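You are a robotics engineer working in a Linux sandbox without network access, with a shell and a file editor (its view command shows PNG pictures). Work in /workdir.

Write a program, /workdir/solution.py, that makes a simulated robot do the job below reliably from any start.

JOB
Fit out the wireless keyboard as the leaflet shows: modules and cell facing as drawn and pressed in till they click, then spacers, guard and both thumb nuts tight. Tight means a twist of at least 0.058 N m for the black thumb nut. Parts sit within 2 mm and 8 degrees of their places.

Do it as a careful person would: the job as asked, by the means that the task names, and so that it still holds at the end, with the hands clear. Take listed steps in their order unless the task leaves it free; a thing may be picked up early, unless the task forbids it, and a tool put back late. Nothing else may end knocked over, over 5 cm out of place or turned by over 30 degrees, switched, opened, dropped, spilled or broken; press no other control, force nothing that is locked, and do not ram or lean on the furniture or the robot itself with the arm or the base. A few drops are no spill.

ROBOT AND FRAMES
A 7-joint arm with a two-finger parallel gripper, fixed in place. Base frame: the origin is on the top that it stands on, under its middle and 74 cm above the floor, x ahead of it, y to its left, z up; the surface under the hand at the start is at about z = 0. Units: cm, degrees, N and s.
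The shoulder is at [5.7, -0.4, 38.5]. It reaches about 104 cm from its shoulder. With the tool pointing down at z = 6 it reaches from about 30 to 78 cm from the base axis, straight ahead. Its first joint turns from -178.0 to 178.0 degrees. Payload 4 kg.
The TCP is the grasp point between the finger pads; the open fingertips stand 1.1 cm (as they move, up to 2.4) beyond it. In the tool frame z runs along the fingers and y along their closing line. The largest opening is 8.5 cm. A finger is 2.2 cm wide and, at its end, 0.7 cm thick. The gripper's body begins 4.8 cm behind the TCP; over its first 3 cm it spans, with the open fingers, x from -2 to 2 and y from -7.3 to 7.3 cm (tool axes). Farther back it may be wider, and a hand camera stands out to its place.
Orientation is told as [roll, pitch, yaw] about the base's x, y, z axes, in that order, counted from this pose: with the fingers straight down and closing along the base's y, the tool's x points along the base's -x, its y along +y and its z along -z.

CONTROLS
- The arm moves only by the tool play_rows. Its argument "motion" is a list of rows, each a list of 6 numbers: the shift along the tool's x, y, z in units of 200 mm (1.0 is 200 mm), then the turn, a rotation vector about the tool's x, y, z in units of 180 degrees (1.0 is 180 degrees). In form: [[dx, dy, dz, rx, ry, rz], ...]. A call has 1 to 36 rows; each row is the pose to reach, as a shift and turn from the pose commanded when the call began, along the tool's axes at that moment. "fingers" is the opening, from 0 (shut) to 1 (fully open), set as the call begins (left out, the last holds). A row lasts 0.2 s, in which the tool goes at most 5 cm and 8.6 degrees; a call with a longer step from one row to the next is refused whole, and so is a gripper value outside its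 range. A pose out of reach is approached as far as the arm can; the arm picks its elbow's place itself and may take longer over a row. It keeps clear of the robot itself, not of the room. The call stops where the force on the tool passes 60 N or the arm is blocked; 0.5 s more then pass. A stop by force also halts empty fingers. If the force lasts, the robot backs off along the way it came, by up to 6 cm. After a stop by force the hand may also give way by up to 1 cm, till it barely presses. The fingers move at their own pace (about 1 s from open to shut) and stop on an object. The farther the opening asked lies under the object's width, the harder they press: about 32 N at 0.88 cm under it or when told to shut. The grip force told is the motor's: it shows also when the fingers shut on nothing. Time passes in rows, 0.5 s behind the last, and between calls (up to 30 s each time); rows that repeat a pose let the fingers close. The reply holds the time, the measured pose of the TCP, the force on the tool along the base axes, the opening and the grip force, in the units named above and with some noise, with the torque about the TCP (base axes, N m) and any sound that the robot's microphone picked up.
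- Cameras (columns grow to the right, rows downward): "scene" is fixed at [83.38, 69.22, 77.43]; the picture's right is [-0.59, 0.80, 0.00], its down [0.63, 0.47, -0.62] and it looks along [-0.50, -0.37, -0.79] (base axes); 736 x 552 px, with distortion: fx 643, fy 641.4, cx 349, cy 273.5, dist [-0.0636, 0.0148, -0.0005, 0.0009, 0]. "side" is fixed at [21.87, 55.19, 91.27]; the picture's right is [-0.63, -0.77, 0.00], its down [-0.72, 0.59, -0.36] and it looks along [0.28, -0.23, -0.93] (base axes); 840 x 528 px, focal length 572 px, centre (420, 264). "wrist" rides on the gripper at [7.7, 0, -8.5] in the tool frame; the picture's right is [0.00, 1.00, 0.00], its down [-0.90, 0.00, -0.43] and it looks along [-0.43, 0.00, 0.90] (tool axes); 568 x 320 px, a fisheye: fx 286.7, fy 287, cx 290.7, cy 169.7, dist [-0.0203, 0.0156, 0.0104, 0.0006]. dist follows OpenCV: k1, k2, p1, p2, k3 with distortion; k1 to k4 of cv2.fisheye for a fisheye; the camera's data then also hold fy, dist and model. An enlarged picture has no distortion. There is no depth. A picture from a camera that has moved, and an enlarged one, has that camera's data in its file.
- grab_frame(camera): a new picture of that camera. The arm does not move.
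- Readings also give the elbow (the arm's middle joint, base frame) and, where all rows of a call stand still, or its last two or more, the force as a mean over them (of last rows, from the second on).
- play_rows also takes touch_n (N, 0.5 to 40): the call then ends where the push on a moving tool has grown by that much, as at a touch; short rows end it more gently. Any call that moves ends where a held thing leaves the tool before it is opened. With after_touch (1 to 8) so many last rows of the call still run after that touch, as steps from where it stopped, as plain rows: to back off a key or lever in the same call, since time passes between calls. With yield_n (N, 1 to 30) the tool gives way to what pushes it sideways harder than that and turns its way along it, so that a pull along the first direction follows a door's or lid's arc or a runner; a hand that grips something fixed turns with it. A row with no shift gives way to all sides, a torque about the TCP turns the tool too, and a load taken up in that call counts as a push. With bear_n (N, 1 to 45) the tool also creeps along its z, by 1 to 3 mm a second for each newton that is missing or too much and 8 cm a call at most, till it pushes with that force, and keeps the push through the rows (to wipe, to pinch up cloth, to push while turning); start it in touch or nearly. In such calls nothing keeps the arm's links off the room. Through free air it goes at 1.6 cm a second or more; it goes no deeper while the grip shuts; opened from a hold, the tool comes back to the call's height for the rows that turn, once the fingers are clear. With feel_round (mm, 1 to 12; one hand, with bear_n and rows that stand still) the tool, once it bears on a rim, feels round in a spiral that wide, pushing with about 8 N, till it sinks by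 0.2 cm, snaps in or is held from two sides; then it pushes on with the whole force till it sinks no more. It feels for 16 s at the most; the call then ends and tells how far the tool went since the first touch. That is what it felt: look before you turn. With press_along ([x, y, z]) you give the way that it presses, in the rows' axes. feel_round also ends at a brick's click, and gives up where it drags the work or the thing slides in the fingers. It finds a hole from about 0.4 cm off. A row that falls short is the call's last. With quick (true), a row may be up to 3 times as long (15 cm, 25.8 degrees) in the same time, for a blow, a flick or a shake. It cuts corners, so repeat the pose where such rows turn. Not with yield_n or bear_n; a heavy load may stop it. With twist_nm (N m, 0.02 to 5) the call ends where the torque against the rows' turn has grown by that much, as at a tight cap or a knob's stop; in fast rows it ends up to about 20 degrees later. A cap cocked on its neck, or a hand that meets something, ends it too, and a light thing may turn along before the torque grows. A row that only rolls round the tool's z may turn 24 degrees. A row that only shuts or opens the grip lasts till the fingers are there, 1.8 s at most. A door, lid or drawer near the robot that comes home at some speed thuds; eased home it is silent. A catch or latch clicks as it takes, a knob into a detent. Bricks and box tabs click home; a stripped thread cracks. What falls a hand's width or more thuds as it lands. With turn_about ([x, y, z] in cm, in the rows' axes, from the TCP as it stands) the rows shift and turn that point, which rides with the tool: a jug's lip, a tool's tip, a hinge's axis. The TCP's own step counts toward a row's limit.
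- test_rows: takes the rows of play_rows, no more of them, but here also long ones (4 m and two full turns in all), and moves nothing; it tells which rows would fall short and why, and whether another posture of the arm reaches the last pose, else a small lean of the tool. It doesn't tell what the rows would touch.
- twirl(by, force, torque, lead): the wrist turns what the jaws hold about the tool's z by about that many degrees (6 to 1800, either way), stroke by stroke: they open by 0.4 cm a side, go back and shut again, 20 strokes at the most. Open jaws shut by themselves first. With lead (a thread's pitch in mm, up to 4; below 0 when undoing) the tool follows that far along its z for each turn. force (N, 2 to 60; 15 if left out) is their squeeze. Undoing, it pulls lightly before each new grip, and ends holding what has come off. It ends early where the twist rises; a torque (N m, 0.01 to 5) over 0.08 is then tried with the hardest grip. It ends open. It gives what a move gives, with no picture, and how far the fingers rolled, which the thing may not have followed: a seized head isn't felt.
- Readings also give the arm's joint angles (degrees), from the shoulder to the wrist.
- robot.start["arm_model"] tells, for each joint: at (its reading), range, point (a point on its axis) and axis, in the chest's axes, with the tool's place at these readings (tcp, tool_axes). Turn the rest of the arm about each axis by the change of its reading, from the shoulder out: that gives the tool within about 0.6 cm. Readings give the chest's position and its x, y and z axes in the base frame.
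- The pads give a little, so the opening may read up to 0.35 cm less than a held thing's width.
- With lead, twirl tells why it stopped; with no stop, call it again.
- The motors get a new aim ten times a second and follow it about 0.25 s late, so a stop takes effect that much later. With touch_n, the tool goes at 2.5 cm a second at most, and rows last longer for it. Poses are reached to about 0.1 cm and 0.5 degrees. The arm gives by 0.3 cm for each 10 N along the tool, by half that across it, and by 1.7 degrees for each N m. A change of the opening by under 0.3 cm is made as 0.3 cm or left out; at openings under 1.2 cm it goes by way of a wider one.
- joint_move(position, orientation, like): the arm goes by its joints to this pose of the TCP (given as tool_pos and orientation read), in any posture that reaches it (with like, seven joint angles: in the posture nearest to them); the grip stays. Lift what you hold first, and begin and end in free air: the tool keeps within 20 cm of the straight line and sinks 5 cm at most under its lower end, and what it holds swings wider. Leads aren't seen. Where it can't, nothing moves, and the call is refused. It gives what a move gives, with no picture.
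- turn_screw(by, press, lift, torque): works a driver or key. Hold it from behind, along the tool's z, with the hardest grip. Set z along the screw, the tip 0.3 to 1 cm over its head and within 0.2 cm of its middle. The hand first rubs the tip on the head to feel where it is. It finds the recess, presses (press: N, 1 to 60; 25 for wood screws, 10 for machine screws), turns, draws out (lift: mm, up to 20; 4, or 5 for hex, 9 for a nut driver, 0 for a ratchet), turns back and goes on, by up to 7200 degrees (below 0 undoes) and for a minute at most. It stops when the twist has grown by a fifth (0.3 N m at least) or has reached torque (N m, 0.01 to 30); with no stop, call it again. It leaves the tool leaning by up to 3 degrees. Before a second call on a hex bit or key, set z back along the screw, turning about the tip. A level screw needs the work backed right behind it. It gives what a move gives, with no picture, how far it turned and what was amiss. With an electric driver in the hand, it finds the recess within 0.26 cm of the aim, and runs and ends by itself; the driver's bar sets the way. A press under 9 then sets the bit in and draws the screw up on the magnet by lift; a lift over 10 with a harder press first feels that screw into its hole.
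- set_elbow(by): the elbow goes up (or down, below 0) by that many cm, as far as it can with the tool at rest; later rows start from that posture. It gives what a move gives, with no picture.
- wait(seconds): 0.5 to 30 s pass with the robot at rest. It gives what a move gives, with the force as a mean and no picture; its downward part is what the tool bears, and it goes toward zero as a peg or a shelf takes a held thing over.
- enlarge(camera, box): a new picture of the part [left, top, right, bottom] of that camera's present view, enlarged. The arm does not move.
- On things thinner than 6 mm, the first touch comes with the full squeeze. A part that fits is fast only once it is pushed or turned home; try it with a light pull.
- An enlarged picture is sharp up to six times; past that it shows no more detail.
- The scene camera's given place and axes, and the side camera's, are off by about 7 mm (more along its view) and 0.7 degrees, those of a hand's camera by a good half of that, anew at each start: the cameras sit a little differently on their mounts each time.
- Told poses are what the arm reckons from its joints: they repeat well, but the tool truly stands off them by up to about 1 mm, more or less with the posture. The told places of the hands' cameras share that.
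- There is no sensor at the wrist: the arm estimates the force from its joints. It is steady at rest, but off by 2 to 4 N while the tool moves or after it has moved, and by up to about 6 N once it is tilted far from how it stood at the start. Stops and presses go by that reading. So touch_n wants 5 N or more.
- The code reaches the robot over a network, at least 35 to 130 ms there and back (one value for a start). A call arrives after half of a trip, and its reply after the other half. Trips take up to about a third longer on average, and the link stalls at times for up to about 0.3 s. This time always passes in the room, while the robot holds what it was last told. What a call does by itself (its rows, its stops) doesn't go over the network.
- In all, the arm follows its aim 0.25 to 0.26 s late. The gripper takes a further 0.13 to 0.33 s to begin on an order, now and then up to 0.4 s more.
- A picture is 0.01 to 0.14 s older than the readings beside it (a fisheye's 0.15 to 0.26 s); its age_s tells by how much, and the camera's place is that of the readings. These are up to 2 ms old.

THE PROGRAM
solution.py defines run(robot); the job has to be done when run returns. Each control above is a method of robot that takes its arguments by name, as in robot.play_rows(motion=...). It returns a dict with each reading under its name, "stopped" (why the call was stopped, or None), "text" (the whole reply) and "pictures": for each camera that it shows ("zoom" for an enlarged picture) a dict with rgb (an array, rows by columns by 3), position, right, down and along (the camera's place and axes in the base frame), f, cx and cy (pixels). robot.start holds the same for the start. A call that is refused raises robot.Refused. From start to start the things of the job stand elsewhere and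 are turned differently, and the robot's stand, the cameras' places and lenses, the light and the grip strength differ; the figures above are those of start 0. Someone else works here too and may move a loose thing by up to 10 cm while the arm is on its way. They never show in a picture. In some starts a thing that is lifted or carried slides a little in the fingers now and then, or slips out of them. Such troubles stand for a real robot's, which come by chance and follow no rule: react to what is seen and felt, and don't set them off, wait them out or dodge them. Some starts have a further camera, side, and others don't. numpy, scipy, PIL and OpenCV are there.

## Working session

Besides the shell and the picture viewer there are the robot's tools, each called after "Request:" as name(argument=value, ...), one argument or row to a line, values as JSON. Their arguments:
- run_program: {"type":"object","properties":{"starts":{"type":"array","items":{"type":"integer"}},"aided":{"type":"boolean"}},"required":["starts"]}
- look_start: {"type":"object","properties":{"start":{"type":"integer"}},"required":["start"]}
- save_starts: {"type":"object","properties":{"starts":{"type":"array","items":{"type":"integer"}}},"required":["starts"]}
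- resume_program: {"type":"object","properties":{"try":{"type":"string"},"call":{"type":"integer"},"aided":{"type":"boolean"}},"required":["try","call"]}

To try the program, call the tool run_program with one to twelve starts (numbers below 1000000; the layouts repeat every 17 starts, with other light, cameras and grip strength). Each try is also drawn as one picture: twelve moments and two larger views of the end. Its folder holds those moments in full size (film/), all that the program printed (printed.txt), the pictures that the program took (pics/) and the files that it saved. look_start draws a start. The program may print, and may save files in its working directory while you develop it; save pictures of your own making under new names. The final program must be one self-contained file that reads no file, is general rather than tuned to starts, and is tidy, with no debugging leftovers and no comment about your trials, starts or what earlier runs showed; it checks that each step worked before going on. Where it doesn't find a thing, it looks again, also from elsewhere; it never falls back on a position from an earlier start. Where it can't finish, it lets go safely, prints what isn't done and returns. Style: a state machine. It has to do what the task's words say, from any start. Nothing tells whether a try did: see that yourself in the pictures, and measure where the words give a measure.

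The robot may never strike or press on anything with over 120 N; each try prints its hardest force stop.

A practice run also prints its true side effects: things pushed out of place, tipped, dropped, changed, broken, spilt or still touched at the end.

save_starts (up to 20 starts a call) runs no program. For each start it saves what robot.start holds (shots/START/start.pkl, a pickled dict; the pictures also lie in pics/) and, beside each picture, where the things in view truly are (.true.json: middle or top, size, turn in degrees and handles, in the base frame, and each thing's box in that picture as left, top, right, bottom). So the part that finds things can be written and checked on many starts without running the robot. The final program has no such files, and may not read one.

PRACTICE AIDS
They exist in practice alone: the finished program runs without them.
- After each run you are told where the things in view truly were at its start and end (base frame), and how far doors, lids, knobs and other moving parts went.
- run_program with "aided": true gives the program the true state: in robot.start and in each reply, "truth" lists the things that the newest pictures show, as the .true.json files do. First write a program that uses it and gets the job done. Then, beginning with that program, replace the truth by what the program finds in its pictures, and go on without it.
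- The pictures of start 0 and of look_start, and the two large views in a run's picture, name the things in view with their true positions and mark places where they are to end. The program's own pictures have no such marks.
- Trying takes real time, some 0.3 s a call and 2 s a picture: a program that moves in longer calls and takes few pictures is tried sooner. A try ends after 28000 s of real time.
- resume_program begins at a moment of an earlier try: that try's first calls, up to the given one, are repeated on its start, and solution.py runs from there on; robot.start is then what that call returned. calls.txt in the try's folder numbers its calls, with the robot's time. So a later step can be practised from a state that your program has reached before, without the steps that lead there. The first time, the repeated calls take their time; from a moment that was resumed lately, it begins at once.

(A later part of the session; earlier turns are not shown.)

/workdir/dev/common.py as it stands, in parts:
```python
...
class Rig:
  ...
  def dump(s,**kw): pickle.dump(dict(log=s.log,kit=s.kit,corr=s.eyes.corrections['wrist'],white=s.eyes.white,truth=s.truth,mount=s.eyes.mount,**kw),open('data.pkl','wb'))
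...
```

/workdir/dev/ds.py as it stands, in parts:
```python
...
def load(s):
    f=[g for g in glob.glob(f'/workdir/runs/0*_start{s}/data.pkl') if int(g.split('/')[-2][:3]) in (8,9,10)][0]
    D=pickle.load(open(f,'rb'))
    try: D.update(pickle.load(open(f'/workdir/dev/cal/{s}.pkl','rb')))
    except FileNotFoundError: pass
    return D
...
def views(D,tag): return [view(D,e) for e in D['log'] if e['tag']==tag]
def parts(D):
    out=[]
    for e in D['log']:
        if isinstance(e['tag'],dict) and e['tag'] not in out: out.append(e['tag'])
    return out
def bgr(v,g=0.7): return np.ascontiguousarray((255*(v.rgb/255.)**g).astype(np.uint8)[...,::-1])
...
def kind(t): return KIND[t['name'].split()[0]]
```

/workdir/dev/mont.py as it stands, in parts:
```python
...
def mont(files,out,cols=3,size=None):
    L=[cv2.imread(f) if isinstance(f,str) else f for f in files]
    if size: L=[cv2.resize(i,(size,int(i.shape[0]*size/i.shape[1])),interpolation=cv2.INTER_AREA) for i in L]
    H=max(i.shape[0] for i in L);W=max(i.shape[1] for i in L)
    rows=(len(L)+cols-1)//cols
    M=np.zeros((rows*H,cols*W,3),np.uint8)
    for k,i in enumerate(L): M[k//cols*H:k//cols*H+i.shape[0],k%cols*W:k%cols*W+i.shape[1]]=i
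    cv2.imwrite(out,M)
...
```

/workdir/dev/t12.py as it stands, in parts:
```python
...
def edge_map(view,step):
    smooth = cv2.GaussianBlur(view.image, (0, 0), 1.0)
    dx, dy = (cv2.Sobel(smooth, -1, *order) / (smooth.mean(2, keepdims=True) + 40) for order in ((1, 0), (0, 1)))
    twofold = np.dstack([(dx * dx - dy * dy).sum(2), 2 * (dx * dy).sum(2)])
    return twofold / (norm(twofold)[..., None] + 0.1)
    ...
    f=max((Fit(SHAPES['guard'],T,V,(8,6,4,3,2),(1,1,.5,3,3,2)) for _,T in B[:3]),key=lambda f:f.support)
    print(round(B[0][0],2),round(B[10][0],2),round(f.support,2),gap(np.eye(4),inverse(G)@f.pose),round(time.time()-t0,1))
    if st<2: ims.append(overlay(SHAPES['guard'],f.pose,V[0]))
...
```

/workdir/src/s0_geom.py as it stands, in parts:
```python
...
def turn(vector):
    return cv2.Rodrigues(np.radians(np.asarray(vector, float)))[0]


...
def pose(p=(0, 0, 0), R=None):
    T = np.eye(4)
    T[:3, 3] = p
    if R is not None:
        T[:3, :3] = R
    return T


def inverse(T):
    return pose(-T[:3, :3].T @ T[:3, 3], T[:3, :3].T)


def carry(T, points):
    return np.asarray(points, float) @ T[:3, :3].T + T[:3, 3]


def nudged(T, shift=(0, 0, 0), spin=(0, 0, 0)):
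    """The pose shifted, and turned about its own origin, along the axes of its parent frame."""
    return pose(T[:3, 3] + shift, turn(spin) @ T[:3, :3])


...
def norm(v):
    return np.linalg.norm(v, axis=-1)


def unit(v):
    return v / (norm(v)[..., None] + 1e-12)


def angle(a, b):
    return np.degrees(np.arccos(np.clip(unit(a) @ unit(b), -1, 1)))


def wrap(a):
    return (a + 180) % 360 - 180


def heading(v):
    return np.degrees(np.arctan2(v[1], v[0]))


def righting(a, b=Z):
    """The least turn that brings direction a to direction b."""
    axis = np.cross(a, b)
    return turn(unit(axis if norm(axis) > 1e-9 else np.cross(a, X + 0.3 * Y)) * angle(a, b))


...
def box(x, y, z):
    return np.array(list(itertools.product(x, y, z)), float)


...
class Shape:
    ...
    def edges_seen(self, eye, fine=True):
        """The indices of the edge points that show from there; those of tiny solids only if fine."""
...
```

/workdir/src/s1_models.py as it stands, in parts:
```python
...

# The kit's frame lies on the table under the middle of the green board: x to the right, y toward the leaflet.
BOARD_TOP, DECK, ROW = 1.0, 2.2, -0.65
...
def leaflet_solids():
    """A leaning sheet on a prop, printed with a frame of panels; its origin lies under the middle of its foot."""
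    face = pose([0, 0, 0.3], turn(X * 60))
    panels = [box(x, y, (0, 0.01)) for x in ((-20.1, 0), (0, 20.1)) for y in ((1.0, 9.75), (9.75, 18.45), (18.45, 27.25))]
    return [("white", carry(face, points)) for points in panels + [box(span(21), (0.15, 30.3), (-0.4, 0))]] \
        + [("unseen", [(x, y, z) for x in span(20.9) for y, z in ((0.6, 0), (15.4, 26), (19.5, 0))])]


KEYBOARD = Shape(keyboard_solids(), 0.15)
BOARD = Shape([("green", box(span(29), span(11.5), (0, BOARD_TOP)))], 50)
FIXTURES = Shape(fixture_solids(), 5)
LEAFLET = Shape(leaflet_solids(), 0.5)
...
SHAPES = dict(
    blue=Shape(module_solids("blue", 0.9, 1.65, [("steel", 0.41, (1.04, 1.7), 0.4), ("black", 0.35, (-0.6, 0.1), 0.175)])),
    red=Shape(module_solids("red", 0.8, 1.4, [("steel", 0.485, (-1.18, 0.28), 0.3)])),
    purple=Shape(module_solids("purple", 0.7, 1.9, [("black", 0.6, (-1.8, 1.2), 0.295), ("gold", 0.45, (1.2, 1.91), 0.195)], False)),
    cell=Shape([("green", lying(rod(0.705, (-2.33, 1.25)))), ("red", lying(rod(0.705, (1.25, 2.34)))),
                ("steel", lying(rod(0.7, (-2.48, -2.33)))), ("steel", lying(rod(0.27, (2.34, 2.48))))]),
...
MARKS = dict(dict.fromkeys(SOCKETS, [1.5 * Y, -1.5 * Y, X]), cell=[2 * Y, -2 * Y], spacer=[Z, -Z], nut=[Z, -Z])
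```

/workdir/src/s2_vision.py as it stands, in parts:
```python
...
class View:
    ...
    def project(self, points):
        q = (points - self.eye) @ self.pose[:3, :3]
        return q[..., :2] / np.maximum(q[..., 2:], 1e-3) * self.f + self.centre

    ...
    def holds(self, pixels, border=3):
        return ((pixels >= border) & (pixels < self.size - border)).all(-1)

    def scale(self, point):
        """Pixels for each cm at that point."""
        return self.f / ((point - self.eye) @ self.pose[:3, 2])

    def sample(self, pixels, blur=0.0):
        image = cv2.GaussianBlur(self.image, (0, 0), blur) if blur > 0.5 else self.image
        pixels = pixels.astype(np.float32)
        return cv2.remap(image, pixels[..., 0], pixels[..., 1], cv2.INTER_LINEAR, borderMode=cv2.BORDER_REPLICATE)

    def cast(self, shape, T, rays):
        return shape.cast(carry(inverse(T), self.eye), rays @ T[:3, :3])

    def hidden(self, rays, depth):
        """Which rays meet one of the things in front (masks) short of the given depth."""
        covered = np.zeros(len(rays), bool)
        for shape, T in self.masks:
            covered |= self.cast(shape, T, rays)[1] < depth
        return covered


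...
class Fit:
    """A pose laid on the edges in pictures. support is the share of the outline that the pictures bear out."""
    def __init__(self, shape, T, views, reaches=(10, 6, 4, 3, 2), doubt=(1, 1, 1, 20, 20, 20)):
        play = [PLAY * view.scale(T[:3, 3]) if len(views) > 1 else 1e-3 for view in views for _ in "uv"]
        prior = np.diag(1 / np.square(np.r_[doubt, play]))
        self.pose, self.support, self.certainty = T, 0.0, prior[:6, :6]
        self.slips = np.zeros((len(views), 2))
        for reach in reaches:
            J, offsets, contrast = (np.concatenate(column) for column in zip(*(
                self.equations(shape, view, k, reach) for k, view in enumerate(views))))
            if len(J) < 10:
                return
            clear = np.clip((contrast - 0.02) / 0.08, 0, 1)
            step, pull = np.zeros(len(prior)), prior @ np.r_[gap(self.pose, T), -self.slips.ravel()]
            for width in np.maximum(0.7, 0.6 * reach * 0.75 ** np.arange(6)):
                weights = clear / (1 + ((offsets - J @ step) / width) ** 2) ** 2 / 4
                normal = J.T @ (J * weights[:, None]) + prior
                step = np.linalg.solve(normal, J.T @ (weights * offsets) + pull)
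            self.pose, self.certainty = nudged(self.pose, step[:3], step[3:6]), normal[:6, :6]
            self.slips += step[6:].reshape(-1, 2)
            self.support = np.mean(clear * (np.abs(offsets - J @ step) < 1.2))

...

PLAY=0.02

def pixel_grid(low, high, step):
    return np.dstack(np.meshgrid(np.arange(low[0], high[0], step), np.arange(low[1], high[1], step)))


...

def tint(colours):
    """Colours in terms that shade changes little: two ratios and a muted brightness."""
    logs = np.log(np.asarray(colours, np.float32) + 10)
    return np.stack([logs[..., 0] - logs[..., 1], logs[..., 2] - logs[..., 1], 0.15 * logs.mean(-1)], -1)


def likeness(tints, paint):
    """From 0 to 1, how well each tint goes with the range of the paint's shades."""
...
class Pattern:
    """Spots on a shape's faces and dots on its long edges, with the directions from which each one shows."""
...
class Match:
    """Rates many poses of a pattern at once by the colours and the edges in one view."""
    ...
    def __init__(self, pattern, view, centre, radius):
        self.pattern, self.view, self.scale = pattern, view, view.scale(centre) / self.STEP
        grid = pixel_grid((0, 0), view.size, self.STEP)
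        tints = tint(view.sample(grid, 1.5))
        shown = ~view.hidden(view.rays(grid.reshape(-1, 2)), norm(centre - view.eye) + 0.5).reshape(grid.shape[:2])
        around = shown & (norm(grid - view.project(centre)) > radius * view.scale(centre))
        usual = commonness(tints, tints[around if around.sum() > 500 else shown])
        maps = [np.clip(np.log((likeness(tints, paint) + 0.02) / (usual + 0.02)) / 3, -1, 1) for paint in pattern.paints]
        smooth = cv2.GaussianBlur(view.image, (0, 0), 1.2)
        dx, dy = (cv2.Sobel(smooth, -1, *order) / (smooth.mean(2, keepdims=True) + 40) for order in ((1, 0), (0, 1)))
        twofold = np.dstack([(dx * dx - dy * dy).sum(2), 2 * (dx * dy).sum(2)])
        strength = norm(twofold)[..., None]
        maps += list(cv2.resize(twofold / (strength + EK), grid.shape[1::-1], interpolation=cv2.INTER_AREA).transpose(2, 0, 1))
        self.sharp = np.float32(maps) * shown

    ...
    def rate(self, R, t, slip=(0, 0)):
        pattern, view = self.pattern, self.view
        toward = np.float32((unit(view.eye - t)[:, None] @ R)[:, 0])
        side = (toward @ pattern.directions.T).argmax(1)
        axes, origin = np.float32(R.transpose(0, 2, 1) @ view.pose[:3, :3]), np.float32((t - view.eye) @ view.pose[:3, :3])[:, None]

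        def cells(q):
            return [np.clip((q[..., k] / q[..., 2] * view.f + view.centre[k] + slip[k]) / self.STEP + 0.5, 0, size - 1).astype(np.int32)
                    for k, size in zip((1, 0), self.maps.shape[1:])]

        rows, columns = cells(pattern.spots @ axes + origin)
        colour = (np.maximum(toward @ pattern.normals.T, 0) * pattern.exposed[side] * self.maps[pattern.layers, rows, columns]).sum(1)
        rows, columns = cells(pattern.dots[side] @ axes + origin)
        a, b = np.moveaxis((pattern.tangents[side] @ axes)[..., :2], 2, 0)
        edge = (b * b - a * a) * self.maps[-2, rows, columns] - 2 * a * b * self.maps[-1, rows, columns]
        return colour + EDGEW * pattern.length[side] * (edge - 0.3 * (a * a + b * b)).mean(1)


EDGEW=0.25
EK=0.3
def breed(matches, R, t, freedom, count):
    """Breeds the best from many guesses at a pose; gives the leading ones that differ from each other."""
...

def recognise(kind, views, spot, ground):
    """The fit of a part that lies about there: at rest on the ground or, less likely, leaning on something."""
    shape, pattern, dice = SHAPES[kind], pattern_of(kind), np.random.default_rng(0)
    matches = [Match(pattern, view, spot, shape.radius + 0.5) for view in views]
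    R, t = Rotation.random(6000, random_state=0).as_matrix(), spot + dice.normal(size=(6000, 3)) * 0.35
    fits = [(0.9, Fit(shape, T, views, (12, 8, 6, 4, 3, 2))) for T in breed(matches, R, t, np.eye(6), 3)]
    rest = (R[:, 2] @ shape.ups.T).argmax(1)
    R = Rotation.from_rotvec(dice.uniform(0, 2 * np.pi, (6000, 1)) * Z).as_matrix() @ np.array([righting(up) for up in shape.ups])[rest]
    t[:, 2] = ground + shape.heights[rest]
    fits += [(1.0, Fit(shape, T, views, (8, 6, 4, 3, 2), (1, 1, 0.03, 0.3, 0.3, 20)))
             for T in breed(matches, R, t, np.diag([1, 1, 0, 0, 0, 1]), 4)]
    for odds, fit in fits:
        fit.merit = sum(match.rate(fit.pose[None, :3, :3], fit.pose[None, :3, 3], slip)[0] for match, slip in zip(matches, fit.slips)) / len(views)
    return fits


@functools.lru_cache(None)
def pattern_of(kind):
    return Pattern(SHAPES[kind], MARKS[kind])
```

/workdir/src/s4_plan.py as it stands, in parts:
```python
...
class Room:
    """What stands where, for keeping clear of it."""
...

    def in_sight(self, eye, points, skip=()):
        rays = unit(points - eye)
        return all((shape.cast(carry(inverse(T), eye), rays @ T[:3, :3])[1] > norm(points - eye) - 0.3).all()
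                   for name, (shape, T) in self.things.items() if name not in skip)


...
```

```bash
cd /workdir; python - <<'E'
s=open('src/s2_vision.py').read()
s=s.replace('''PLAY=0.02

''','''
''').replace("play = [PLAY *","play = [0.03 *")
s=s.replace("colour + EDGEW *","colour + 0.25 *").replace('''EDGEW=0.25
EK=0.3
''','')
s=s.replace('''        smooth = cv2.GaussianBlur(view.image, (0, 0), 1.2)
        dx, dy = (cv2.Sobel(smooth, -1, *order) / (smooth.mean(2, keepdims=True) + 40) for order in ((1, 0), (0, 1)))
        twofold = np.dstack([(dx * dx - dy * dy).sum(2), 2 * (dx * dy).sum(2)])
        strength = norm(twofold)[..., None]
        maps += list(cv2.resize(twofold / (strength + EK), grid.shape[1::-1], interpolation=cv2.INTER_AREA).transpose(2, 0, 1))
''','''        maps += list(cv2.resize(view.edge_map(0.3), grid.shape[1::-1], interpolation=cv2.INTER_AREA).transpose(2, 0, 1))
''')
s=s.replace('''    def cast(self, shape, T, rays):''','''    def edge_map(self, faint):
        """At each pixel a vector at twice the angle of the edge there, of length 1 for a clear one."""
        smooth = cv2.GaussianBlur(self.image, (0, 0), 1.1)
        dx, dy = (cv2.Sobel(smooth, -1, *order) / (smooth.mean(2, keepdims=True) + 40) for order in ((1, 0), (0, 1)))
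        twofold = np.dstack([(dx * dx - dy * dy).sum(2), 2 * (dx * dy).sum(2)])
        return twofold / (norm(twofold)[..., None] + faint)

    def cast(self, shape, T, rays):''')
s=s.replace('''


def tint(colours):''','''

def sweep(shape, T, views, reach, turns, step=0.3):
    """The poses, shifted on the level and turned, in which a large shape's outline best meets the edges."""
    maps = [cv2.GaussianBlur(view.edge_map(0.1), (0, 0), 0.5 * step * view.scale(T[:3, 3])) for view in views]
    seen = [shape.edges_seen(carry(inverse(T), view.eye)) for view in views]
    seen = [index[np.linspace(0, len(index) - 1, 150).astype(int)] for index in seen]
    shifts = box(np.arange(-reach[0], reach[0], step), np.arange(-reach[1], reach[1], step), [0]) @ T[:3, :3].T
    found = []
    for spin in turns:
        turned, merit = nudged(T, spin=Z * spin), 0
        for view, edges, index in zip(views, maps, seen):
            points = carry(turned, shape.dots[index])
            a, b = unit(view.project(points + 0.01 * shape.tangents[index] @ turned[:3, :3].T) - view.project(points)).T
            q = np.float32((points - view.eye) @ view.pose[:3, :3]) + np.float32(shifts @ view.pose[:3, :3])[:, None]
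            met = cv2.remap(edges, q[..., :2] / q[..., 2:] * np.float32(view.f) + np.float32(view.centre), None, cv2.INTER_NEAREST)
            merit = merit + met.reshape(len(q), -1) @ np.float32(np.c_[b * b - a * a, -2 * a * b].ravel())
        found.append((merit.max(), nudged(turned, shifts[merit.argmax()])))
    return [T for _, T in sorted(found, key=lambda entry: -entry[0])[:3]]


def tint(colours):''')
a=s.index('def recognise')
s=s[:a]+'''@functools.lru_cache(None)
def pattern_of(kind):
    return Pattern(SHAPES[kind], MARKS[kind])


def best_fit(fits, matches):
    """Of (odds, fit) pairs the likeliest fit; its credit is how well both edges and colours bear it out."""
    for odds, fit in fits:
        merit = np.mean([match.rate(fit.pose[None, :3, :3], fit.pose[None, :3, 3], slip) for match, slip in zip(matches, fit.slips)])
        fit.credit = odds * fit.support * merit
    return max((fit for _, fit in fits), key=lambda fit: fit.credit)


def recognise(kind, views, spot, ground):
    """The fit of a part that lies about there: at rest on the ground or, less likely, leaning on something."""
    shape, dice, count = SHAPES[kind], np.random.default_rng(0), 10000
    matches = [Match(pattern_of(kind), view, spot, shape.radius + 1) for view in views]
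    R, t = Rotation.random(count, random_state=0).as_matrix(), spot + dice.normal(size=(count, 3)) * [0.55, 0.55, 0.35]
    fits = [(0.88, Fit(shape, T, views, (12, 8, 6, 4, 3, 2))) for T in breed(matches, R, t, np.eye(6), 3)]
    rest = (R[:, 2] @ shape.ups.T).argmax(1)
    R = Rotation.from_rotvec(dice.uniform(0, 2 * np.pi, (count, 1)) * Z).as_matrix() @ np.array([righting(up) for up in shape.ups])[rest]
    t[:, 2] = ground + shape.heights[rest]
    fits += [(1.0, Fit(shape, T, views, (10, 8, 6, 4, 3, 2), (1, 1, 0.03, 0.3, 0.3, 20)))
             for T in breed(matches, R, t, np.diag([1, 1, 0, 0, 0, 1]), 4)]
    return best_fit(fits, matches)


def blobs(kind, views, room, middle, radius):
    """Spots that stand out in the part's colours where no known thing has them, the strongest first."""
    grid = pixel_grid(middle[:2] - radius, middle[:2] + radius, 0.25)
    points = np.dstack([grid, room.floor(grid.reshape(-1, 2), ("board",)).reshape(grid.shape[:2]) + 0.7])
    strength, shown = 0, 0
    for view in views:
        pixels = view.project(points)
        rays, tints = view.rays(pixels.reshape(-1, 2)), tint(view.sample(pixels, 0.08 * view.scale(middle)))
        known = room.paints_met(view.eye, rays).reshape(grid.shape[:2])
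        clear = view.holds(pixels) & ~view.hidden(rays, np.inf).reshape(known.shape) & (known != "paper")
        marks = 0
        for paint, weight in TELLTALES[kind].items():
            like = likeness(tints, paint)
            like -= cv2.morphologyEx(cv2.GaussianBlur(like, (0, 0), 1), cv2.MORPH_OPEN, np.ones((13, 13)))
            marks += weight * np.maximum(like, 0) * cv2.erode(np.uint8(clear & (known != paint)), np.ones((4, 4)))
        marks *= np.where(np.isin(known, ("", "green")), 1, 0.4)
        strength, shown = strength + np.sqrt(gaussian_filter(marks, 1.6 * SHAPES[kind].radius + 0.5)), shown + clear
    strength = (strength / np.maximum(shown, 1.5)) ** 2
    peaks = (strength == cv2.dilate(strength, np.ones((9, 9)))) & (strength > 0.012)
    return sorted(zip(strength[peaks], points[peaks]), key=lambda peak: -peak[0])
'''
open('src/s2_vision.py','w').write(s)
s=open('src/s1_models.py').read()
s=s.replace('''return [("white", carry(face''','''return [("paper", carry(face''')
s=s.replace('''# The kit's frame''','''TELLTALES = dict(blue=dict(blue=1), red=dict(red=1), purple=dict(purple=1, black=0.3, gold=0.3), cell=dict(green=1, red=1),
                 spacer=dict(gold=1), nut=dict(black=1))

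# The kit's frame''')
open('src/s1_models.py','w').write(s)
s=open('src/s4_plan.py').read()
s=s.replace('''    def in_sight(''','''    def floor(self, spots, names):
        """The height of the table, or of the top of one of these things, at each spot."""
        eye = np.r_[spots.mean(0), 3000]
        rays = unit(np.c_[spots, np.zeros(len(spots))] - eye)
        depths = [shape.cast(carry(inverse(T), eye), rays @ T[:3, :3])[1] for shape, T in map(self.things.get, names)]
        return np.maximum(self.table, eye[2] + np.min(depths, 0) * rays[:, 2])

    def paints_met(self, eye, rays):
        paints, nearest = np.full(len(rays), "", "U8"), np.full(len(rays), np.inf)
        for shape, T in self.things.values():
            solid, depth = shape.cast(carry(inverse(T), eye), rays @ T[:3, :3])
            paints, nearest = np.where(depth < nearest, shape.paints[solid], paints), np.minimum(depth, nearest)
        return paints

    def in_sight(''')
open('src/s4_plan.py','w').write(s)
E
cat >> dev/ds.py <<'E'
def room_of(D):
    kit=D['kit']; t=[t for t in D['truth'] if t['name']=='leaflet'][0]; L=pose([*t['centre'][:2],0],turn(Z*t['yaw']))@pose([0,-9.65,0])
    room=Room(); room.things.update(board=(BOARD,kit),fixtures=(FIXTURES,kit),keyboard=(KEYBOARD,kit),leaflet=(LEAFLET,L),guard=(SHAPES['guard'],kit@pose([0,8.5,1.85]))); return room
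E
cat > dev/t13.py <<'E'
exec(open('/workdir/dev/ds.py').read())
out={}
for st in map(int,sys.argv[1].split(',')):
    D=load(st); kit=D['kit']; room=room_of(D); print('start',st)
    for k in TELLTALES:
        side=1 if k in('nut','spacer') else -1; V=views(D,f'survey{side}'); t0=time.time()
        B=blobs(k,V,room,carry(kit,[22*side,0,1]),19); tb=time.time()-t0
        C=[t for t in parts(D) if kind(t)==k]
        miss=[round(float(b[0]),2) for b in B if min(norm(b[1]-c['centre']) for c in C)>=2][:1]
        for t in C:
            hit=[(i,b) for i,b in enumerate(B) if norm(b[1]-t['centre'])<2]
            if not hit: print('  ',k,'NO BLOB'); hit=[(-1,(0,np.array(t['centre'])))]
            i,(s,spot)=hit[0]; W=views(D,t)[:2]; t0=time.time(); g=room.floor(spot[None,:2],['board'])[0]
            f=recognise(k,W,spot,g); T=f.pose; out[st,k,str(t['centre'])]=T
            err=(t['tilt']-angle(T[:3,2],Z)) if k!='cell' else angle(T[:3,1],Z)-90
            mid=carry(T,(SHAPES[k].corners.max(0)+SHAPES[k].corners.min(0))/2)
            others=[(o,round(float(recognise(o,W,spot,g).credit),2)) for o in {'cell':['red','purple'],'purple':['nut','spacer','blue'],'blue':['purple','nut'],'red':['cell','spacer','purple'],'nut':['purple'],'spacer':[]}[k]] if st%4==0 else ''
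            print('  ',k,i,round(s,2),miss,'off',round(norm(spot-t['centre']),1),'tilt',t['tilt'],'err',round(err),'yaw',round(wrap(heading(T[:3,1])-90-t['yaw'])) if k not in('nut','spacer') else '',(mid-t['centre']).round(2),'sup %.2f credit %.2f'%(f.support,f.credit),others,round(tb,1))
pickle.dump(out,open(f'/workdir/dev/cal/poses{sys.argv[1][0]}.pkl','wb'))
E
export OMP_NUM_THREADS=1 OPENBLAS_NUM_THREADS=1; sed -i 's/round(B\[10\]\[0\],2),//' dev/t12.py;  python dev/t13.py 0,1,2,3,4,5,6,7,8 > /tmp/a & python dev/t13.py 9,10,11,12,13,14,15,16 >/tmp/b; wait; cat /tmp/a /tmp/b
```

```text
start 0
   blue 0 0.18 [0.14] off 0.5 tilt 0 err 0 yaw 0 [0.   0.09 0.1 ] sup 0.86 credit 2.56 [('purple', -0.1), ('nut', -0.02)] 0.3
   red 0 0.14 [0.09] off 0.6 tilt 0 err 0 yaw 0 [0.03 0.11 0.06] sup 0.90 credit 3.77 [('cell', -0.08), ('spacer', -0.14), ('purple', -0.05)] 0.3
   purple 0 0.28 [0.06] off 1.0 tilt 180 err 0 yaw 0 [-0.02  0.1  -0.  ] sup 0.94 credit 4.75 [('nut', -0.03), ('spacer', -0.23), ('blue', 0.1)] 0.2
   cell NO BLOB
   cell -1 0 [0.09] off 0.0 tilt 0 err 0 yaw 0 [0.06 0.01 0.04] sup 0.85 credit 3.63 [('red', -0.01), ('purple', -0.02)] 0.3
   spacer 0 0.26 [] off 0.3 tilt 0 err -180 yaw  [0.08 0.04 0.04] sup 0.91 credit 1.42 [] 0.3
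   spacer 1 0.07 [] off 0.4 tilt 0 err 0 yaw  [0.04 0.09 0.05] sup 0.88 credit 1.07 [] 0.3
   nut 0 0.61 [0.1] off 0.4 tilt 0 err -1 yaw  [ 0.06  0.01 -0.1 ] sup 0.72 credit 1.51 [('purple', 0.04)] 0.2
   nut 1 0.33 [0.1] off 0.2 tilt 0 err 0 yaw  [ 0.    0.04 -0.01] sup 0.71 credit 1.22 [('purple', 0.01)] 0.2
start 1
   blue 0 0.46 [0.13] off 0.3 tilt 0 err 0 yaw 0 [-0.02  0.03  0.06] sup 0.91 credit 4.78  0.3
   red 0 0.18 [0.06] off 0.2 tilt 0 err 0 yaw 0 [-0.05 -0.01  0.03] sup 0.87 credit 3.97  0.2
   purple 0 0.08 [0.07] off 0.2 tilt 0 err 0 yaw 0 [-0.04  0.07 -0.04] sup 0.80 credit 4.74  0.3
   cell 1 0.03 [0.1] off 2.0 tilt 0 err 0 yaw 0 [-0.05  0.05 -0.  ] sup 0.80 credit 1.70  0.3
   spacer 0 0.17 [] off 0.4 tilt 0 err 0 yaw  [-0.03  0.    0.02] sup 0.97 credit 1.74  0.2
   spacer 1 0.1 [] off 0.5 tilt 0 err -180 yaw  [-0.07  0.03  0.01] sup 0.95 credit 1.49  0.2
   nut 1 0.4 [0.11] off 0.1 tilt 0 err 0 yaw  [ 0.    0.   -0.04] sup 0.75 credit 1.09  0.3
   nut 0 0.54 [0.11] off 0.2 tilt 0 err -1 yaw  [-0.06 -0.   -0.04] sup 0.75 credit 1.84  0.3
start 2
   blue 0 0.52 [0.1] off 0.2 tilt 0 err 0 yaw 0 [0.03 0.02 0.06] sup 0.83 credit 5.09  0.3
   red 0 0.4 [0.09] off 0.3 tilt 180 err 0 yaw -180 [ 0.02 -0.02  0.01] sup 0.88 credit 3.60  0.2
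   purple 1 0.07 [0.1] off 0.3 tilt 0 err 0 yaw 0 [-0.06  0.04  0.  ] sup 0.96 credit 4.53  0.3
   cell 1 0.04 [0.25] off 1.9 tilt 0 err 0 yaw 0 [ 0.1  -0.04  0.04] sup 0.85 credit 2.37  0.3
   spacer 0 0.29 [] off 0.2 tilt 90 err 0 yaw  [ 0.03 -0.01  0.1 ] sup 0.98 credit 1.91  0.3
   spacer 1 0.15 [] off 0.4 tilt 0 err -180 yaw  [ 0.11 -0.02  0.05] sup 0.96 credit 1.56  0.3
   nut 0 0.64 [0.23] off 0.2 tilt 0 err -1 yaw  [ 0.09 -0.06 -0.01] sup 0.77 credit 1.78  0.3
   nut 1 0.57 [0.23] off 0.1 tilt 0 err 0 yaw  [-0.   -0.09 -0.02] sup 0.73 credit 1.71  0.3
start 3
   blue 0 0.22 [0.06] off 0.4 tilt 0 err -3 yaw 1 [ 0.02  0.17 -0.18] sup 0.62 credit 1.88  0.3
   red 0 0.16 [0.11] off 0.4 tilt 0 err 0 yaw 0 [-0.06  0.11  0.03] sup 0.86 credit 3.27  0.3
   purple 0 0.06 [0.06] off 0.2 tilt 0 err 0 yaw -1 [-0.02  0.05 -0.01] sup 0.81 credit 4.99  0.2
   cell 1 0.05 [0.1] off 2.0 tilt 0 err 0 yaw -1 [-0.01  0.06  0.02] sup 0.77 credit 1.13  0.3
   spacer NO BLOB
   spacer -1 0 [] off 0.0 tilt 0 err -180 yaw  [-0.03  0.04  0.01] sup 0.82 credit 1.19  0.2
   spacer 0 0.25 [] off 0.6 tilt 0 err -180 yaw  [-0.05  0.08  0.02] sup 0.89 credit 0.92  0.2
   nut 0 0.31 [0.15] off 0.3 tilt 0 err -1 yaw  [-0.02  0.04 -0.05] sup 0.73 credit 1.12  0.3
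   nut 1 0.31 [0.15] off 0.3 tilt 0 err -1 yaw  [-0.    0.06 -0.06] sup 0.70 credit 0.78  0.3
start 4
   blue 0 0.5 [0.12] off 0.6 tilt 0 err 0 yaw 0 [ 0.03 -0.03  0.07] sup 0.92 credit 4.94 [('purple', -0.0), ('nut', -0.07)] 0.3
   red 0 0.16 [0.11] off 0.5 tilt 0 err 0 yaw 0 [-0.    0.03  0.03] sup 0.84 credit 2.87 [('cell', 0.18), ('spacer', -0.05), ('purple', 0.03)] 0.2
   purple 0 0.13 [0.08] off 0.7 tilt 69 err -1 yaw 1 [ 0.07  0.02 -0.01] sup 0.72 credit 1.56 [('nut', 0.02), ('spacer', -0.12), ('blue', 0.12)] 0.3
   cell 1 0.05 [0.09] off 1.9 tilt 0 err 0 yaw 0 [ 0.03 -0.    0.07] sup 0.78 credit 1.68 [('red', -0.01), ('purple', -0.06)] 0.3
   spacer 0 0.22 [] off 0.5 tilt 0 err -180 yaw  [ 0.03 -0.13  0.03] sup 0.79 credit 1.24 [] 0.2
   spacer 1 0.05 [] off 0.4 tilt 0 err -180 yaw  [ 0.02  0.01 -0.01] sup 0.86 credit 1.07 [] 0.2
   nut 0 0.59 [0.22] off 0.2 tilt 0 err -1 yaw  [ 0.1  -0.05 -0.04] sup 0.65 credit 1.52 [('purple', 0.0)] 0.2
   nut 1 0.52 [0.22] off 0.1 tilt 0 err 0 yaw  [ 0.06  0.03 -0.04] sup 0.72 credit 1.41 [('purple', -0.02)] 0.2
start 5
   blue 0 0.54 [0.09] off 0.3 tilt 0 err 0 yaw 0 [-0.06  0.1   0.05] sup 0.92 credit 5.68  0.4
   red 0 0.2 [0.09] off 0.4 tilt 0 err 0 yaw 0 [ 0.03 -0.08  0.01] sup 0.94 credit 3.44  0.2
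   purple 0 0.12 [0.05] off 0.3 tilt 32 err 0 yaw 0 [0.02 0.01 0.04] sup 0.88 credit 2.01  0.2
   cell NO BLOB
   cell -1 0 [0.12] off 0.0 tilt 0 err 0 yaw 0 [-0.08  0.08  0.02] sup 0.82 credit 4.04  0.2
   spacer 0 0.31 [] off 0.5 tilt 52 err 0 yaw  [-0.09 -0.    0.1 ] sup 0.94 credit 1.68  0.2
   spacer 1 0.06 [] off 0.4 tilt 0 err 0 yaw  [-0.1  -0.01 -0.01] sup 0.90 credit 1.61  0.2
   nut 0 0.35 [0.11] off 0.2 tilt 0 err -1 yaw  [-0.01  0.07 -0.03] sup 0.67 credit 1.71  0.3
   nut 1 0.29 [0.11] off 0.1 tilt 0 err -1 yaw  [-0.04  0.12 -0.04] sup 0.76 credit 0.89  0.3
start 6
   blue 0 0.32 [0.06] off 0.8 tilt 0 err 0 yaw 0 [0.03 0.03 0.03] sup 0.94 credit 4.48  0.3
   red 0 0.22 [0.11] off 0.7 tilt 0 err 0 yaw -1 [ 0.11 -0.   -0.01] sup 0.56 credit 2.03  0.2
   purple 0 0.11 [0.09] off 1.4 tilt 0 err -10 yaw -1 [-0.07 -0.01 -0.1 ] sup 0.60 credit 1.81  0.2
   cell 1 0.05 [0.14] off 1.9 tilt 0 err 0 yaw 0 [-0.03 -0.06 -0.01] sup 0.78 credit 1.71  0.2
   spacer 0 0.14 [] off 0.5 tilt 0 err -180 yaw  [-0.01  0.   -0.05] sup 0.96 credit 1.49  0.2
   spacer 1 0.03 [] off 0.4 tilt 0 err 0 yaw  [-0.01  0.09 -0.01] sup 0.82 credit 1.15  0.2
   nut 0 0.39 [0.09] off 0.1 tilt 0 err -1 yaw  [ 0.06  0.02 -0.08] sup 0.67 credit 1.17  0.2
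   nut 1 0.37 [0.09] off 0.1 tilt 0 err 0 yaw  [-0.05  0.06 -0.09] sup 0.74 credit 1.60  0.2
start 7
   blue 0 0.33 [0.12] off 0.2 tilt 173 err 0 yaw -180 [-0.12 -0.08  0.01] sup 0.81 credit 3.89  0.3
   red 0 0.14 [0.13] off 0.3 tilt 0 err 0 yaw 0 [-0.05 -0.05 -0.  ] sup 0.83 credit 3.13  0.2
   purple 1 0.08 [0.12] off 0.7 tilt 0 err 0 yaw 0 [-0.04 -0.03 -0.02] sup 0.78 credit 4.26  0.2
   cell 1 0.06 [0.1] off 1.9 tilt 0 err 0 yaw 0 [-0.06 -0.02 -0.01] sup 0.77 credit 1.59  0.2
   spacer 1 0.05 [] off 0.5 tilt 0 err -180 yaw  [-0.06 -0.02 -0.04] sup 0.82 credit 1.27  0.2
   spacer 0 0.15 [] off 0.4 tilt 0 err 0 yaw  [-0.07 -0.   -0.  ] sup 0.90 credit 1.31  0.2
   nut 0 0.61 [0.07] off 0.2 tilt 90 err 0 yaw  [-0.04 -0.06 -0.03] sup 0.61 credit 0.94  0.2
   nut 1 0.49 [0.07] off 0.2 tilt 0 err -1 yaw  [-0.07 -0.01 -0.06] sup 0.68 credit 1.33  0.2
start 8
   blue 0 0.45 [0.06] off 0.4 tilt 0 err 0 yaw 0 [0.08 0.07 0.06] sup 0.91 credit 4.47 [('purple', 0.22), ('nut', 0.17)] 0.2
   red 0 0.14 [0.11] off 0.8 tilt 0 err 0 yaw 0 [0.04 0.01 0.06] sup 0.90 credit 3.21 [('cell', -0.1), ('spacer', -0.18), ('purple', 0.03)] 0.3
   purple 1 0.09 [0.1] off 0.2 tilt 0 err 0 yaw 0 [-0.03  0.03 -0.  ] sup 0.67 credit 3.69 [('nut', 0.38), ('spacer', 0.14), ('blue', 0.1)] 0.2
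   cell 1 0.05 [0.08] off 2.0 tilt 0 err 0 yaw 0 [-0.    0.07  0.03] sup 0.77 credit 1.61 [('red', -0.0), ('purple', -0.09)] 0.3
   spacer 1 0.18 [] off 0.5 tilt 0 err -180 yaw  [ 0.12 -0.02  0.05] sup 0.88 credit 1.19 [] 0.2
   spacer 0 0.19 [] off 0.5 tilt 0 err 0 yaw  [0.04 0.02 0.03] sup 0.88 credit 1.33 [] 0.2
   nut 0 0.45 [0.35] off 0.1 tilt 0 err 0 yaw  [ 0.01  0.04 -0.  ] sup 0.74 credit 1.72 [('purple', 0.01)] 0.2
   nut 2 0.34 [0.35] off 0.2 tilt 0 err -1 yaw  [ 0.03  0.04 -0.01] sup 0.78 credit 1.91 [('purple', 0.08)] 0.2
start 9
   blue 0 0.37 [0.17] off 1.0 tilt 0 err 0 yaw 0 [-0.01  0.07  0.04] sup 0.96 credit 4.46  0.3
   red 0 0.08 [0.07] off 0.4 tilt 9 err 0 yaw 0 [-0.04  0.07  0.07] sup 0.85 credit 3.41  0.2
   purple 0 0.27 [0.08] off 1.1 tilt 180 err 0 yaw 180 [ 0.01 -0.04 -0.01] sup 0.86 credit 4.40  0.3
   cell 1 0.03 [0.05] off 1.9 tilt 0 err 0 yaw 0 [-0.04  0.01  0.  ] sup 0.86 credit 1.67  0.2
   spacer 1 0.12 [] off 0.3 tilt 0 err -180 yaw  [ 0.01 -0.   -0.02] sup 0.92 credit 1.71  0.7
   spacer 0 0.23 [] off 0.5 tilt 0 err -180 yaw  [-0.07 -0.01 -0.02] sup 0.93 credit 1.53  0.7
   nut 0 0.69 [0.25] off 0.1 tilt 0 err -1 yaw  [ 0.02 -0.01 -0.08] sup 0.71 credit 1.38  0.2
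   nut 1 0.46 [0.25] off 0.1 tilt 0 err -1 yaw  [-0.01  0.01 -0.09] sup 0.71 credit 1.36  0.2
start 10
   blue 0 0.39 [0.16] off 0.2 tilt 173 err 0 yaw -180 [ 0.08 -0.   -0.04] sup 0.81 credit 3.30  0.2
   red 0 0.21 [0.09] off 0.2 tilt 0 err 0 yaw 0 [ 0.02 -0.01 -0.05] sup 0.91 credit 3.80  0.2
   purple 0 0.31 [0.05] off 1.3 tilt 180 err 2 yaw 180 [-0.03  0.03 -0.13] sup 0.73 credit 2.81  0.2
   cell 1 0.04 [0.13] off 1.9 tilt 0 err 1 yaw 0 [ 0.15  0.04 -0.07] sup 0.74 credit 0.96  0.2
   spacer 0 0.1 [] off 0.5 tilt 0 err -180 yaw  [ 0.13  0.01 -0.08] sup 0.91 credit 0.83  0.2
   spacer 1 0.07 [] off 0.6 tilt 0 err 0 yaw  [ 0.14  0.06 -0.07] sup 0.87 credit 1.45  0.2
   nut 1 0.54 [0.1] off 0.4 tilt 0 err -1 yaw  [ 0.08  0.05 -0.1 ] sup 0.74 credit 1.33  0.3
   nut 0 0.54 [0.1] off 0.3 tilt 0 err 0 yaw  [ 0.12  0.06 -0.14] sup 0.71 credit 1.76  0.3
start 11
   blue 0 0.48 [0.09] off 0.3 tilt 0 err 0 yaw 0 [-0.01 -0.01  0.06] sup 0.94 credit 5.11  0.2
   red 0 0.16 [0.08] off 0.6 tilt 0 err 0 yaw 0 [ 0.   -0.04  0.  ] sup 0.87 credit 3.04  0.3
   purple 0 0.32 [0.09] off 0.8 tilt 180 err 0 yaw 1 [-0.   -0.03 -0.03] sup 0.88 credit 3.78  0.3
   cell NO BLOB
   cell -1 0 [0.1] off 0.0 tilt 0 err 0 yaw 0 [-0.11  0.    0.01] sup 0.82 credit 3.88  0.2
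   spacer 0 0.19 [] off 0.5 tilt 0 err -180 yaw  [0.02 0.01 0.01] sup 0.90 credit 1.27  0.2
   spacer 1 0.14 [] off 0.5 tilt 0 err -180 yaw  [ 0.04  0.03 -0.01] sup 0.87 credit 1.04  0.2
   nut 0 0.39 [0.15] off 0.1 tilt 0 err -1 yaw  [-0.04  0.   -0.05] sup 0.73 credit 1.62  0.2
   nut 1 0.37 [0.15] off 0.1 tilt 0 err -1 yaw  [0.   0.06 0.14] sup 0.73 credit 1.06  0.2
start 12
   blue 0 0.49 [0.24] off 0.5 tilt 0 err 0 yaw 0 [-0.03 -0.01  0.04] sup 0.94 credit 4.89 [('purple', -0.01), ('nut', -0.02)] 0.3
   red 1 0.07 [0.11] off 0.6 tilt 45 err 0 yaw 0 [-0.01 -0.   -0.07] sup 0.84 credit 1.38 [('cell', -0.1), ('spacer', -0.06), ('purple', 0.02)] 0.3
   purple 0 0.08 [0.07] off 0.8 tilt 0 err 0 yaw -1 [ 0.03 -0.03 -0.02] sup 0.94 credit 4.57 [('nut', 0.19), ('spacer', -0.21), ('blue', 0.08)] 0.3
   cell NO BLOB
   cell -1 0 [0.05] off 0.0 tilt 0 err 0 yaw 0 [ 0.01  0.07 -0.01] sup 0.74 credit 3.19 [('red', -0.03), ('purple', -0.05)] 0.3
   spacer 1 0.04 [] off 0.5 tilt 0 err -180 yaw  [0.03 0.   0.01] sup 0.80 credit 1.16 [] 0.2
   spacer 0 0.05 [] off 0.3 tilt 0 err -180 yaw  [-0.02  0.02  0.  ] sup 0.91 credit 0.95 [] 0.2
   nut 1 0.32 [0.15] off 0.2 tilt 0 err -1 yaw  [-0.05 -0.08 -0.07] sup 0.77 credit 1.18 [('purple', -0.05)] 0.3
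   nut 0 0.52 [0.15] off 0.1 tilt 180 err 0 yaw  [-0.    0.04 -0.04] sup 0.56 credit 1.28 [('purple', -0.01)] 0.3
start 13
   blue 0 0.41 [0.19] off 1.2 tilt 0 err 0 yaw 0 [0.07 0.01 0.03] sup 0.92 credit 4.56  0.2
   red 0 0.14 [0.08] off 0.5 tilt 0 err 0 yaw 0 [ 0.01 -0.04 -0.02] sup 0.87 credit 4.40  0.3
   purple 1 0.07 [0.09] off 0.3 tilt 0 err -1 yaw 0 [ 0.   -0.05 -0.07] sup 0.76 credit 4.32  0.3
   cell 1 0.04 [0.08] off 1.8 tilt 0 err 0 yaw 0 [ 0.03 -0.01 -0.  ] sup 0.81 credit 1.61  0.3
   spacer 1 0.07 [] off 0.4 tilt 0 err 0 yaw  [-0.03  0.03 -0.04] sup 0.94 credit 1.42  0.5
   spacer 0 0.16 [] off 0.3 tilt 0 err -180 yaw  [ 0.   -0.05 -0.02] sup 0.88 credit 1.40  0.5
   nut 0 0.61 [0.11] off 0.1 tilt 0 err -1 yaw  [ 0.01  0.03 -0.08] sup 0.70 credit 1.52  0.3
   nut 1 0.55 [0.11] off 0.1 tilt 0 err 0 yaw  [ 0.1  -0.02 -0.05] sup 0.77 credit 1.45  0.3
start 14
   blue 0 0.51 [0.06] off 0.2 tilt 0 err 0 yaw 0 [0.05 0.07 0.03] sup 0.86 credit 4.43  0.2
   red 0 0.19 [0.12] off 0.8 tilt 0 err -1 yaw 0 [0.15 0.09 0.  ] sup 0.86 credit 2.55  0.4
   purple 0 0.09 [0.09] off 0.2 tilt 0 err 0 yaw 0 [ 0.06  0.14 -0.02] sup 0.79 credit 4.59  0.7
   cell 1 0.06 [0.12] off 1.9 tilt 0 err 0 yaw 0 [-0.01  0.04 -0.01] sup 0.76 credit 1.47  0.2
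   spacer 1 0.07 [] off 0.4 tilt 0 err 0 yaw  [ 0.08  0.05 -0.01] sup 0.91 credit 1.32  0.2
   spacer 0 0.15 [] off 0.3 tilt 0 err -180 yaw  [ 0.04  0.09 -0.  ] sup 0.92 credit 1.47  0.2
   nut 0 0.59 [0.2] off 0.2 tilt 90 err 0 yaw  [ 0.04  0.1  -0.03] sup 0.59 credit 0.87  0.2
   nut 1 0.33 [0.2] off 0.1 tilt 0 err 0 yaw  [ 0.02  0.07 -0.01] sup 0.76 credit 1.84  0.2
start 15
   blue 0 0.48 [0.11] off 0.1 tilt 0 err 0 yaw 0 [-0.02 -0.    0.05] sup 0.86 credit 2.58  0.3
   red 0 0.18 [0.1] off 0.2 tilt 0 err 0 yaw 0 [ 0.02  0.03 -0.  ] sup 0.87 credit 4.00  0.2
   purple 0 0.1 [0.07] off 0.6 tilt 5 err 0 yaw 0 [ 0.02 -0.08 -0.08] sup 0.80 credit 4.51  0.2
   cell 1 0.05 [0.11] off 1.9 tilt 0 err 0 yaw 0 [ 0.06 -0.06  0.01] sup 0.67 credit 0.98  0.3
   spacer 1 0.08 [] off 0.3 tilt 0 err 0 yaw  [0.07 0.07 0.03] sup 0.87 credit 1.27  0.2
   spacer 0 0.24 [] off 0.3 tilt 90 err 0 yaw  [0.05 0.   0.  ] sup 0.96 credit 2.23  0.2
   nut 1 0.57 [0.18] off 0.2 tilt 0 err 0 yaw  [ 0.02 -0.05 -0.04] sup 0.78 credit 1.35  0.3
   nut 0 0.58 [0.18] off 0.1 tilt 0 err 0 yaw  [ 0.03 -0.08  0.06] sup 0.74 credit 0.89  0.3
start 16
   blue 0 0.39 [0.17] off 0.5 tilt 0 err 0 yaw 0 [0.06 0.02 0.01] sup 0.89 credit 5.41 [('purple', 0.36), ('nut', 0.1)] 0.2
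   red 1 0.09 [0.11] off 0.3 tilt 0 err 0 yaw 0 [ 0.06 -0.04 -0.02] sup 0.87 credit 2.97 [('cell', -0.14), ('spacer', 0.0), ('purple', -0.08)] 0.2
   purple 0 0.17 [0.06] off 0.3 tilt 0 err 0 yaw 0 [ 0.01 -0.   -0.06] sup 0.87 credit 4.41 [('nut', 0.21), ('spacer', 0.0), ('blue', 0.07)] 0.3
   cell NO BLOB
   cell -1 0 [0.06] off 0.0 tilt 0 err 0 yaw 0 [ 0.    0.01 -0.06] sup 0.79 credit 3.71 [('red', 0.02), ('purple', -0.06)] 0.3
   spacer 0 0.2 [] off 0.4 tilt 0 err 0 yaw  [ 0.08  0.08 -0.02] sup 0.87 credit 1.45 [] 0.2
   spacer 1 0.17 [] off 0.5 tilt 0 err 0 yaw  [ 0.1  -0.08  0.  ] sup 0.89 credit 1.39 [] 0.2
   nut 1 0.32 [0.11] off 0.3 tilt 0 err 0 yaw  [-0.03  0.04 -0.09] sup 0.79 credit 1.81 [('purple', 0.07)] 0.2
   nut 0 0.58 [0.11] off 1.2 tilt 0 err -1 yaw  [ 0.16 -0.03  0.07] sup 0.68 credit 1.47 [('purple', 0.06)] 0.2
```

```bash
cd /workdir; sed -i 's/BOARD = Shape(\[("green"/BOARD = Shape([("mat"/' src/s1_models.py; sed -i 's/np.isin(known, ("", "green"))/np.isin(known, ("", "mat"))/' src/s2_vision.py
cat > dev/t14.py <<'E'
exec(open('/workdir/dev/ds.py').read())
ims=[]
for st in range(17):
    D=load(st); kit=D['kit']; room=room_of(D); line=f'{st}'
    for k in ('cell','spacer'):
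        side=1 if k in('nut','spacer') else -1; V=views(D,f'survey{side}')
        B=blobs(k,V,room,carry(kit,[22*side,0,1]),19)
        C=[t for t in parts(D) if kind(t)==k]
        miss=[round(float(b[0]),2) for b in B if min(norm(b[1]-c['centre']) for c in C)>=2][:1]
        for t in C:
            hit=[(i,round(float(b[0]),3),round(float(norm(b[1]-t['centre'])),1)) for i,b in enumerate(B) if norm(b[1]-t['centre'])<2.2]
            line+=f' {k} {hit[:1]} {miss}'
            if k=='spacer' and (not hit or hit[0][1]<0.06):
                for v in V:
                    c=v.project(np.array(t['centre'])).astype(int); im=bgr(v,1)[max(c[1]-30,0):c[1]+30,max(c[0]-30,0):c[0]+30]
                    if im.size: ims.append(cv2.resize(im,(180,180),interpolation=cv2.INTER_CUBIC))
    print(line)
mont(ims,'/workdir/v/a.png',8)
E
export OMP_NUM_THREADS=1 OPENBLAS_NUM_THREADS=1; python dev/t14.py; python dev/t12.py | cut -d'|' -f2 | head -8
```

```text
0 cell [(0, 0.189, 0.1)] [0.09] spacer [(0, 0.259, 0.3)] [] spacer [(1, 0.071, 0.4)] []
1 cell [(0, 0.31, 0.3)] [0.1] spacer [(0, 0.167, 0.4)] [] spacer [(1, 0.104, 0.5)] []
2 cell [(1, 0.246, 0.5)] [0.25] spacer [(0, 0.288, 0.2)] [] spacer [(1, 0.15, 0.4)] []
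3 cell [(0, 0.22, 0.4)] [0.1] spacer [] [] spacer [(0, 0.247, 0.6)] []
4 cell [(0, 0.227, 0.5)] [0.09] spacer [(0, 0.218, 0.5)] [] spacer [(1, 0.049, 0.4)] []
5 cell [(0, 0.236, 0.1)] [0.12] spacer [(0, 0.315, 0.5)] [] spacer [(1, 0.058, 0.4)] []
6 cell [(0, 0.204, 0.1)] [0.14] spacer [(0, 0.136, 0.5)] [] spacer [(1, 0.031, 0.4)] []
7 cell [(0, 0.179, 0.4)] [0.1] spacer [(1, 0.051, 0.5)] [] spacer [(0, 0.145, 0.4)] []
8 cell [(0, 0.22, 0.6)] [0.08] spacer [(1, 0.18, 0.5)] [] spacer [(0, 0.192, 0.5)] []
9 cell [(0, 0.174, 0.6)] [0.05] spacer [(1, 0.117, 0.3)] [] spacer [(0, 0.228, 0.5)] []
10 cell [(0, 0.24, 0.5)] [0.13] spacer [(0, 0.095, 0.5)] [] spacer [(1, 0.065, 0.6)] []
11 cell [(0, 0.222, 0.2)] [0.1] spacer [(0, 0.195, 0.5)] [] spacer [(1, 0.144, 0.5)] []
12 cell [(0, 0.236, 0.2)] [0.04] spacer [(1, 0.036, 0.5)] [] spacer [(0, 0.048, 0.3)] []
13 cell [(0, 0.213, 0.5)] [0.09] spacer [(1, 0.075, 0.4)] [] spacer [(0, 0.155, 0.3)] []
14 cell [(0, 0.266, 0.5)] [0.12] spacer [(1, 0.074, 0.4)] [] spacer [(0, 0.154, 0.3)] []
15 cell [(0, 0.233, 0.6)] [0.11] spacer [(1, 0.076, 0.3)] [] spacer [(0, 0.244, 0.3)] []
16 cell [(0, 0.184, 0.2)] [0.06] spacer [(0, 0.202, 0.4)] [] spacer [(1, 0.172, 0.5)] []
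 1.18 0.95 [ 0.015 -0.087  0.033  0.2    0.374  0.13 ] 0.8
 1.04 0.95 [-0.038 -0.06  -0.014  0.148 -0.097  0.041] 0.8
 1.07 0.92 [ 0.017 -0.085  0.038  0.155 -0.073 -0.007] 0.8
 1.13 0.95 [-0.02  -0.104 -0.016  0.218 -0.054 -0.036] 0.8
 1.17 0.95 [-0.018 -0.065  0.003  0.345 -0.33  -0.105] 0.8
 1.24 0.97 [ 0.003 -0.038 -0.013  0.238  0.153  0.095] 0.8
 1.09 0.83 [ 0.042 -0.046 -0.108  0.864  0.049 -0.014] 0.8
 1.18 0.93 [ 0.016 -0.113  0.051  0.357  0.057  0.052] 0.8
```

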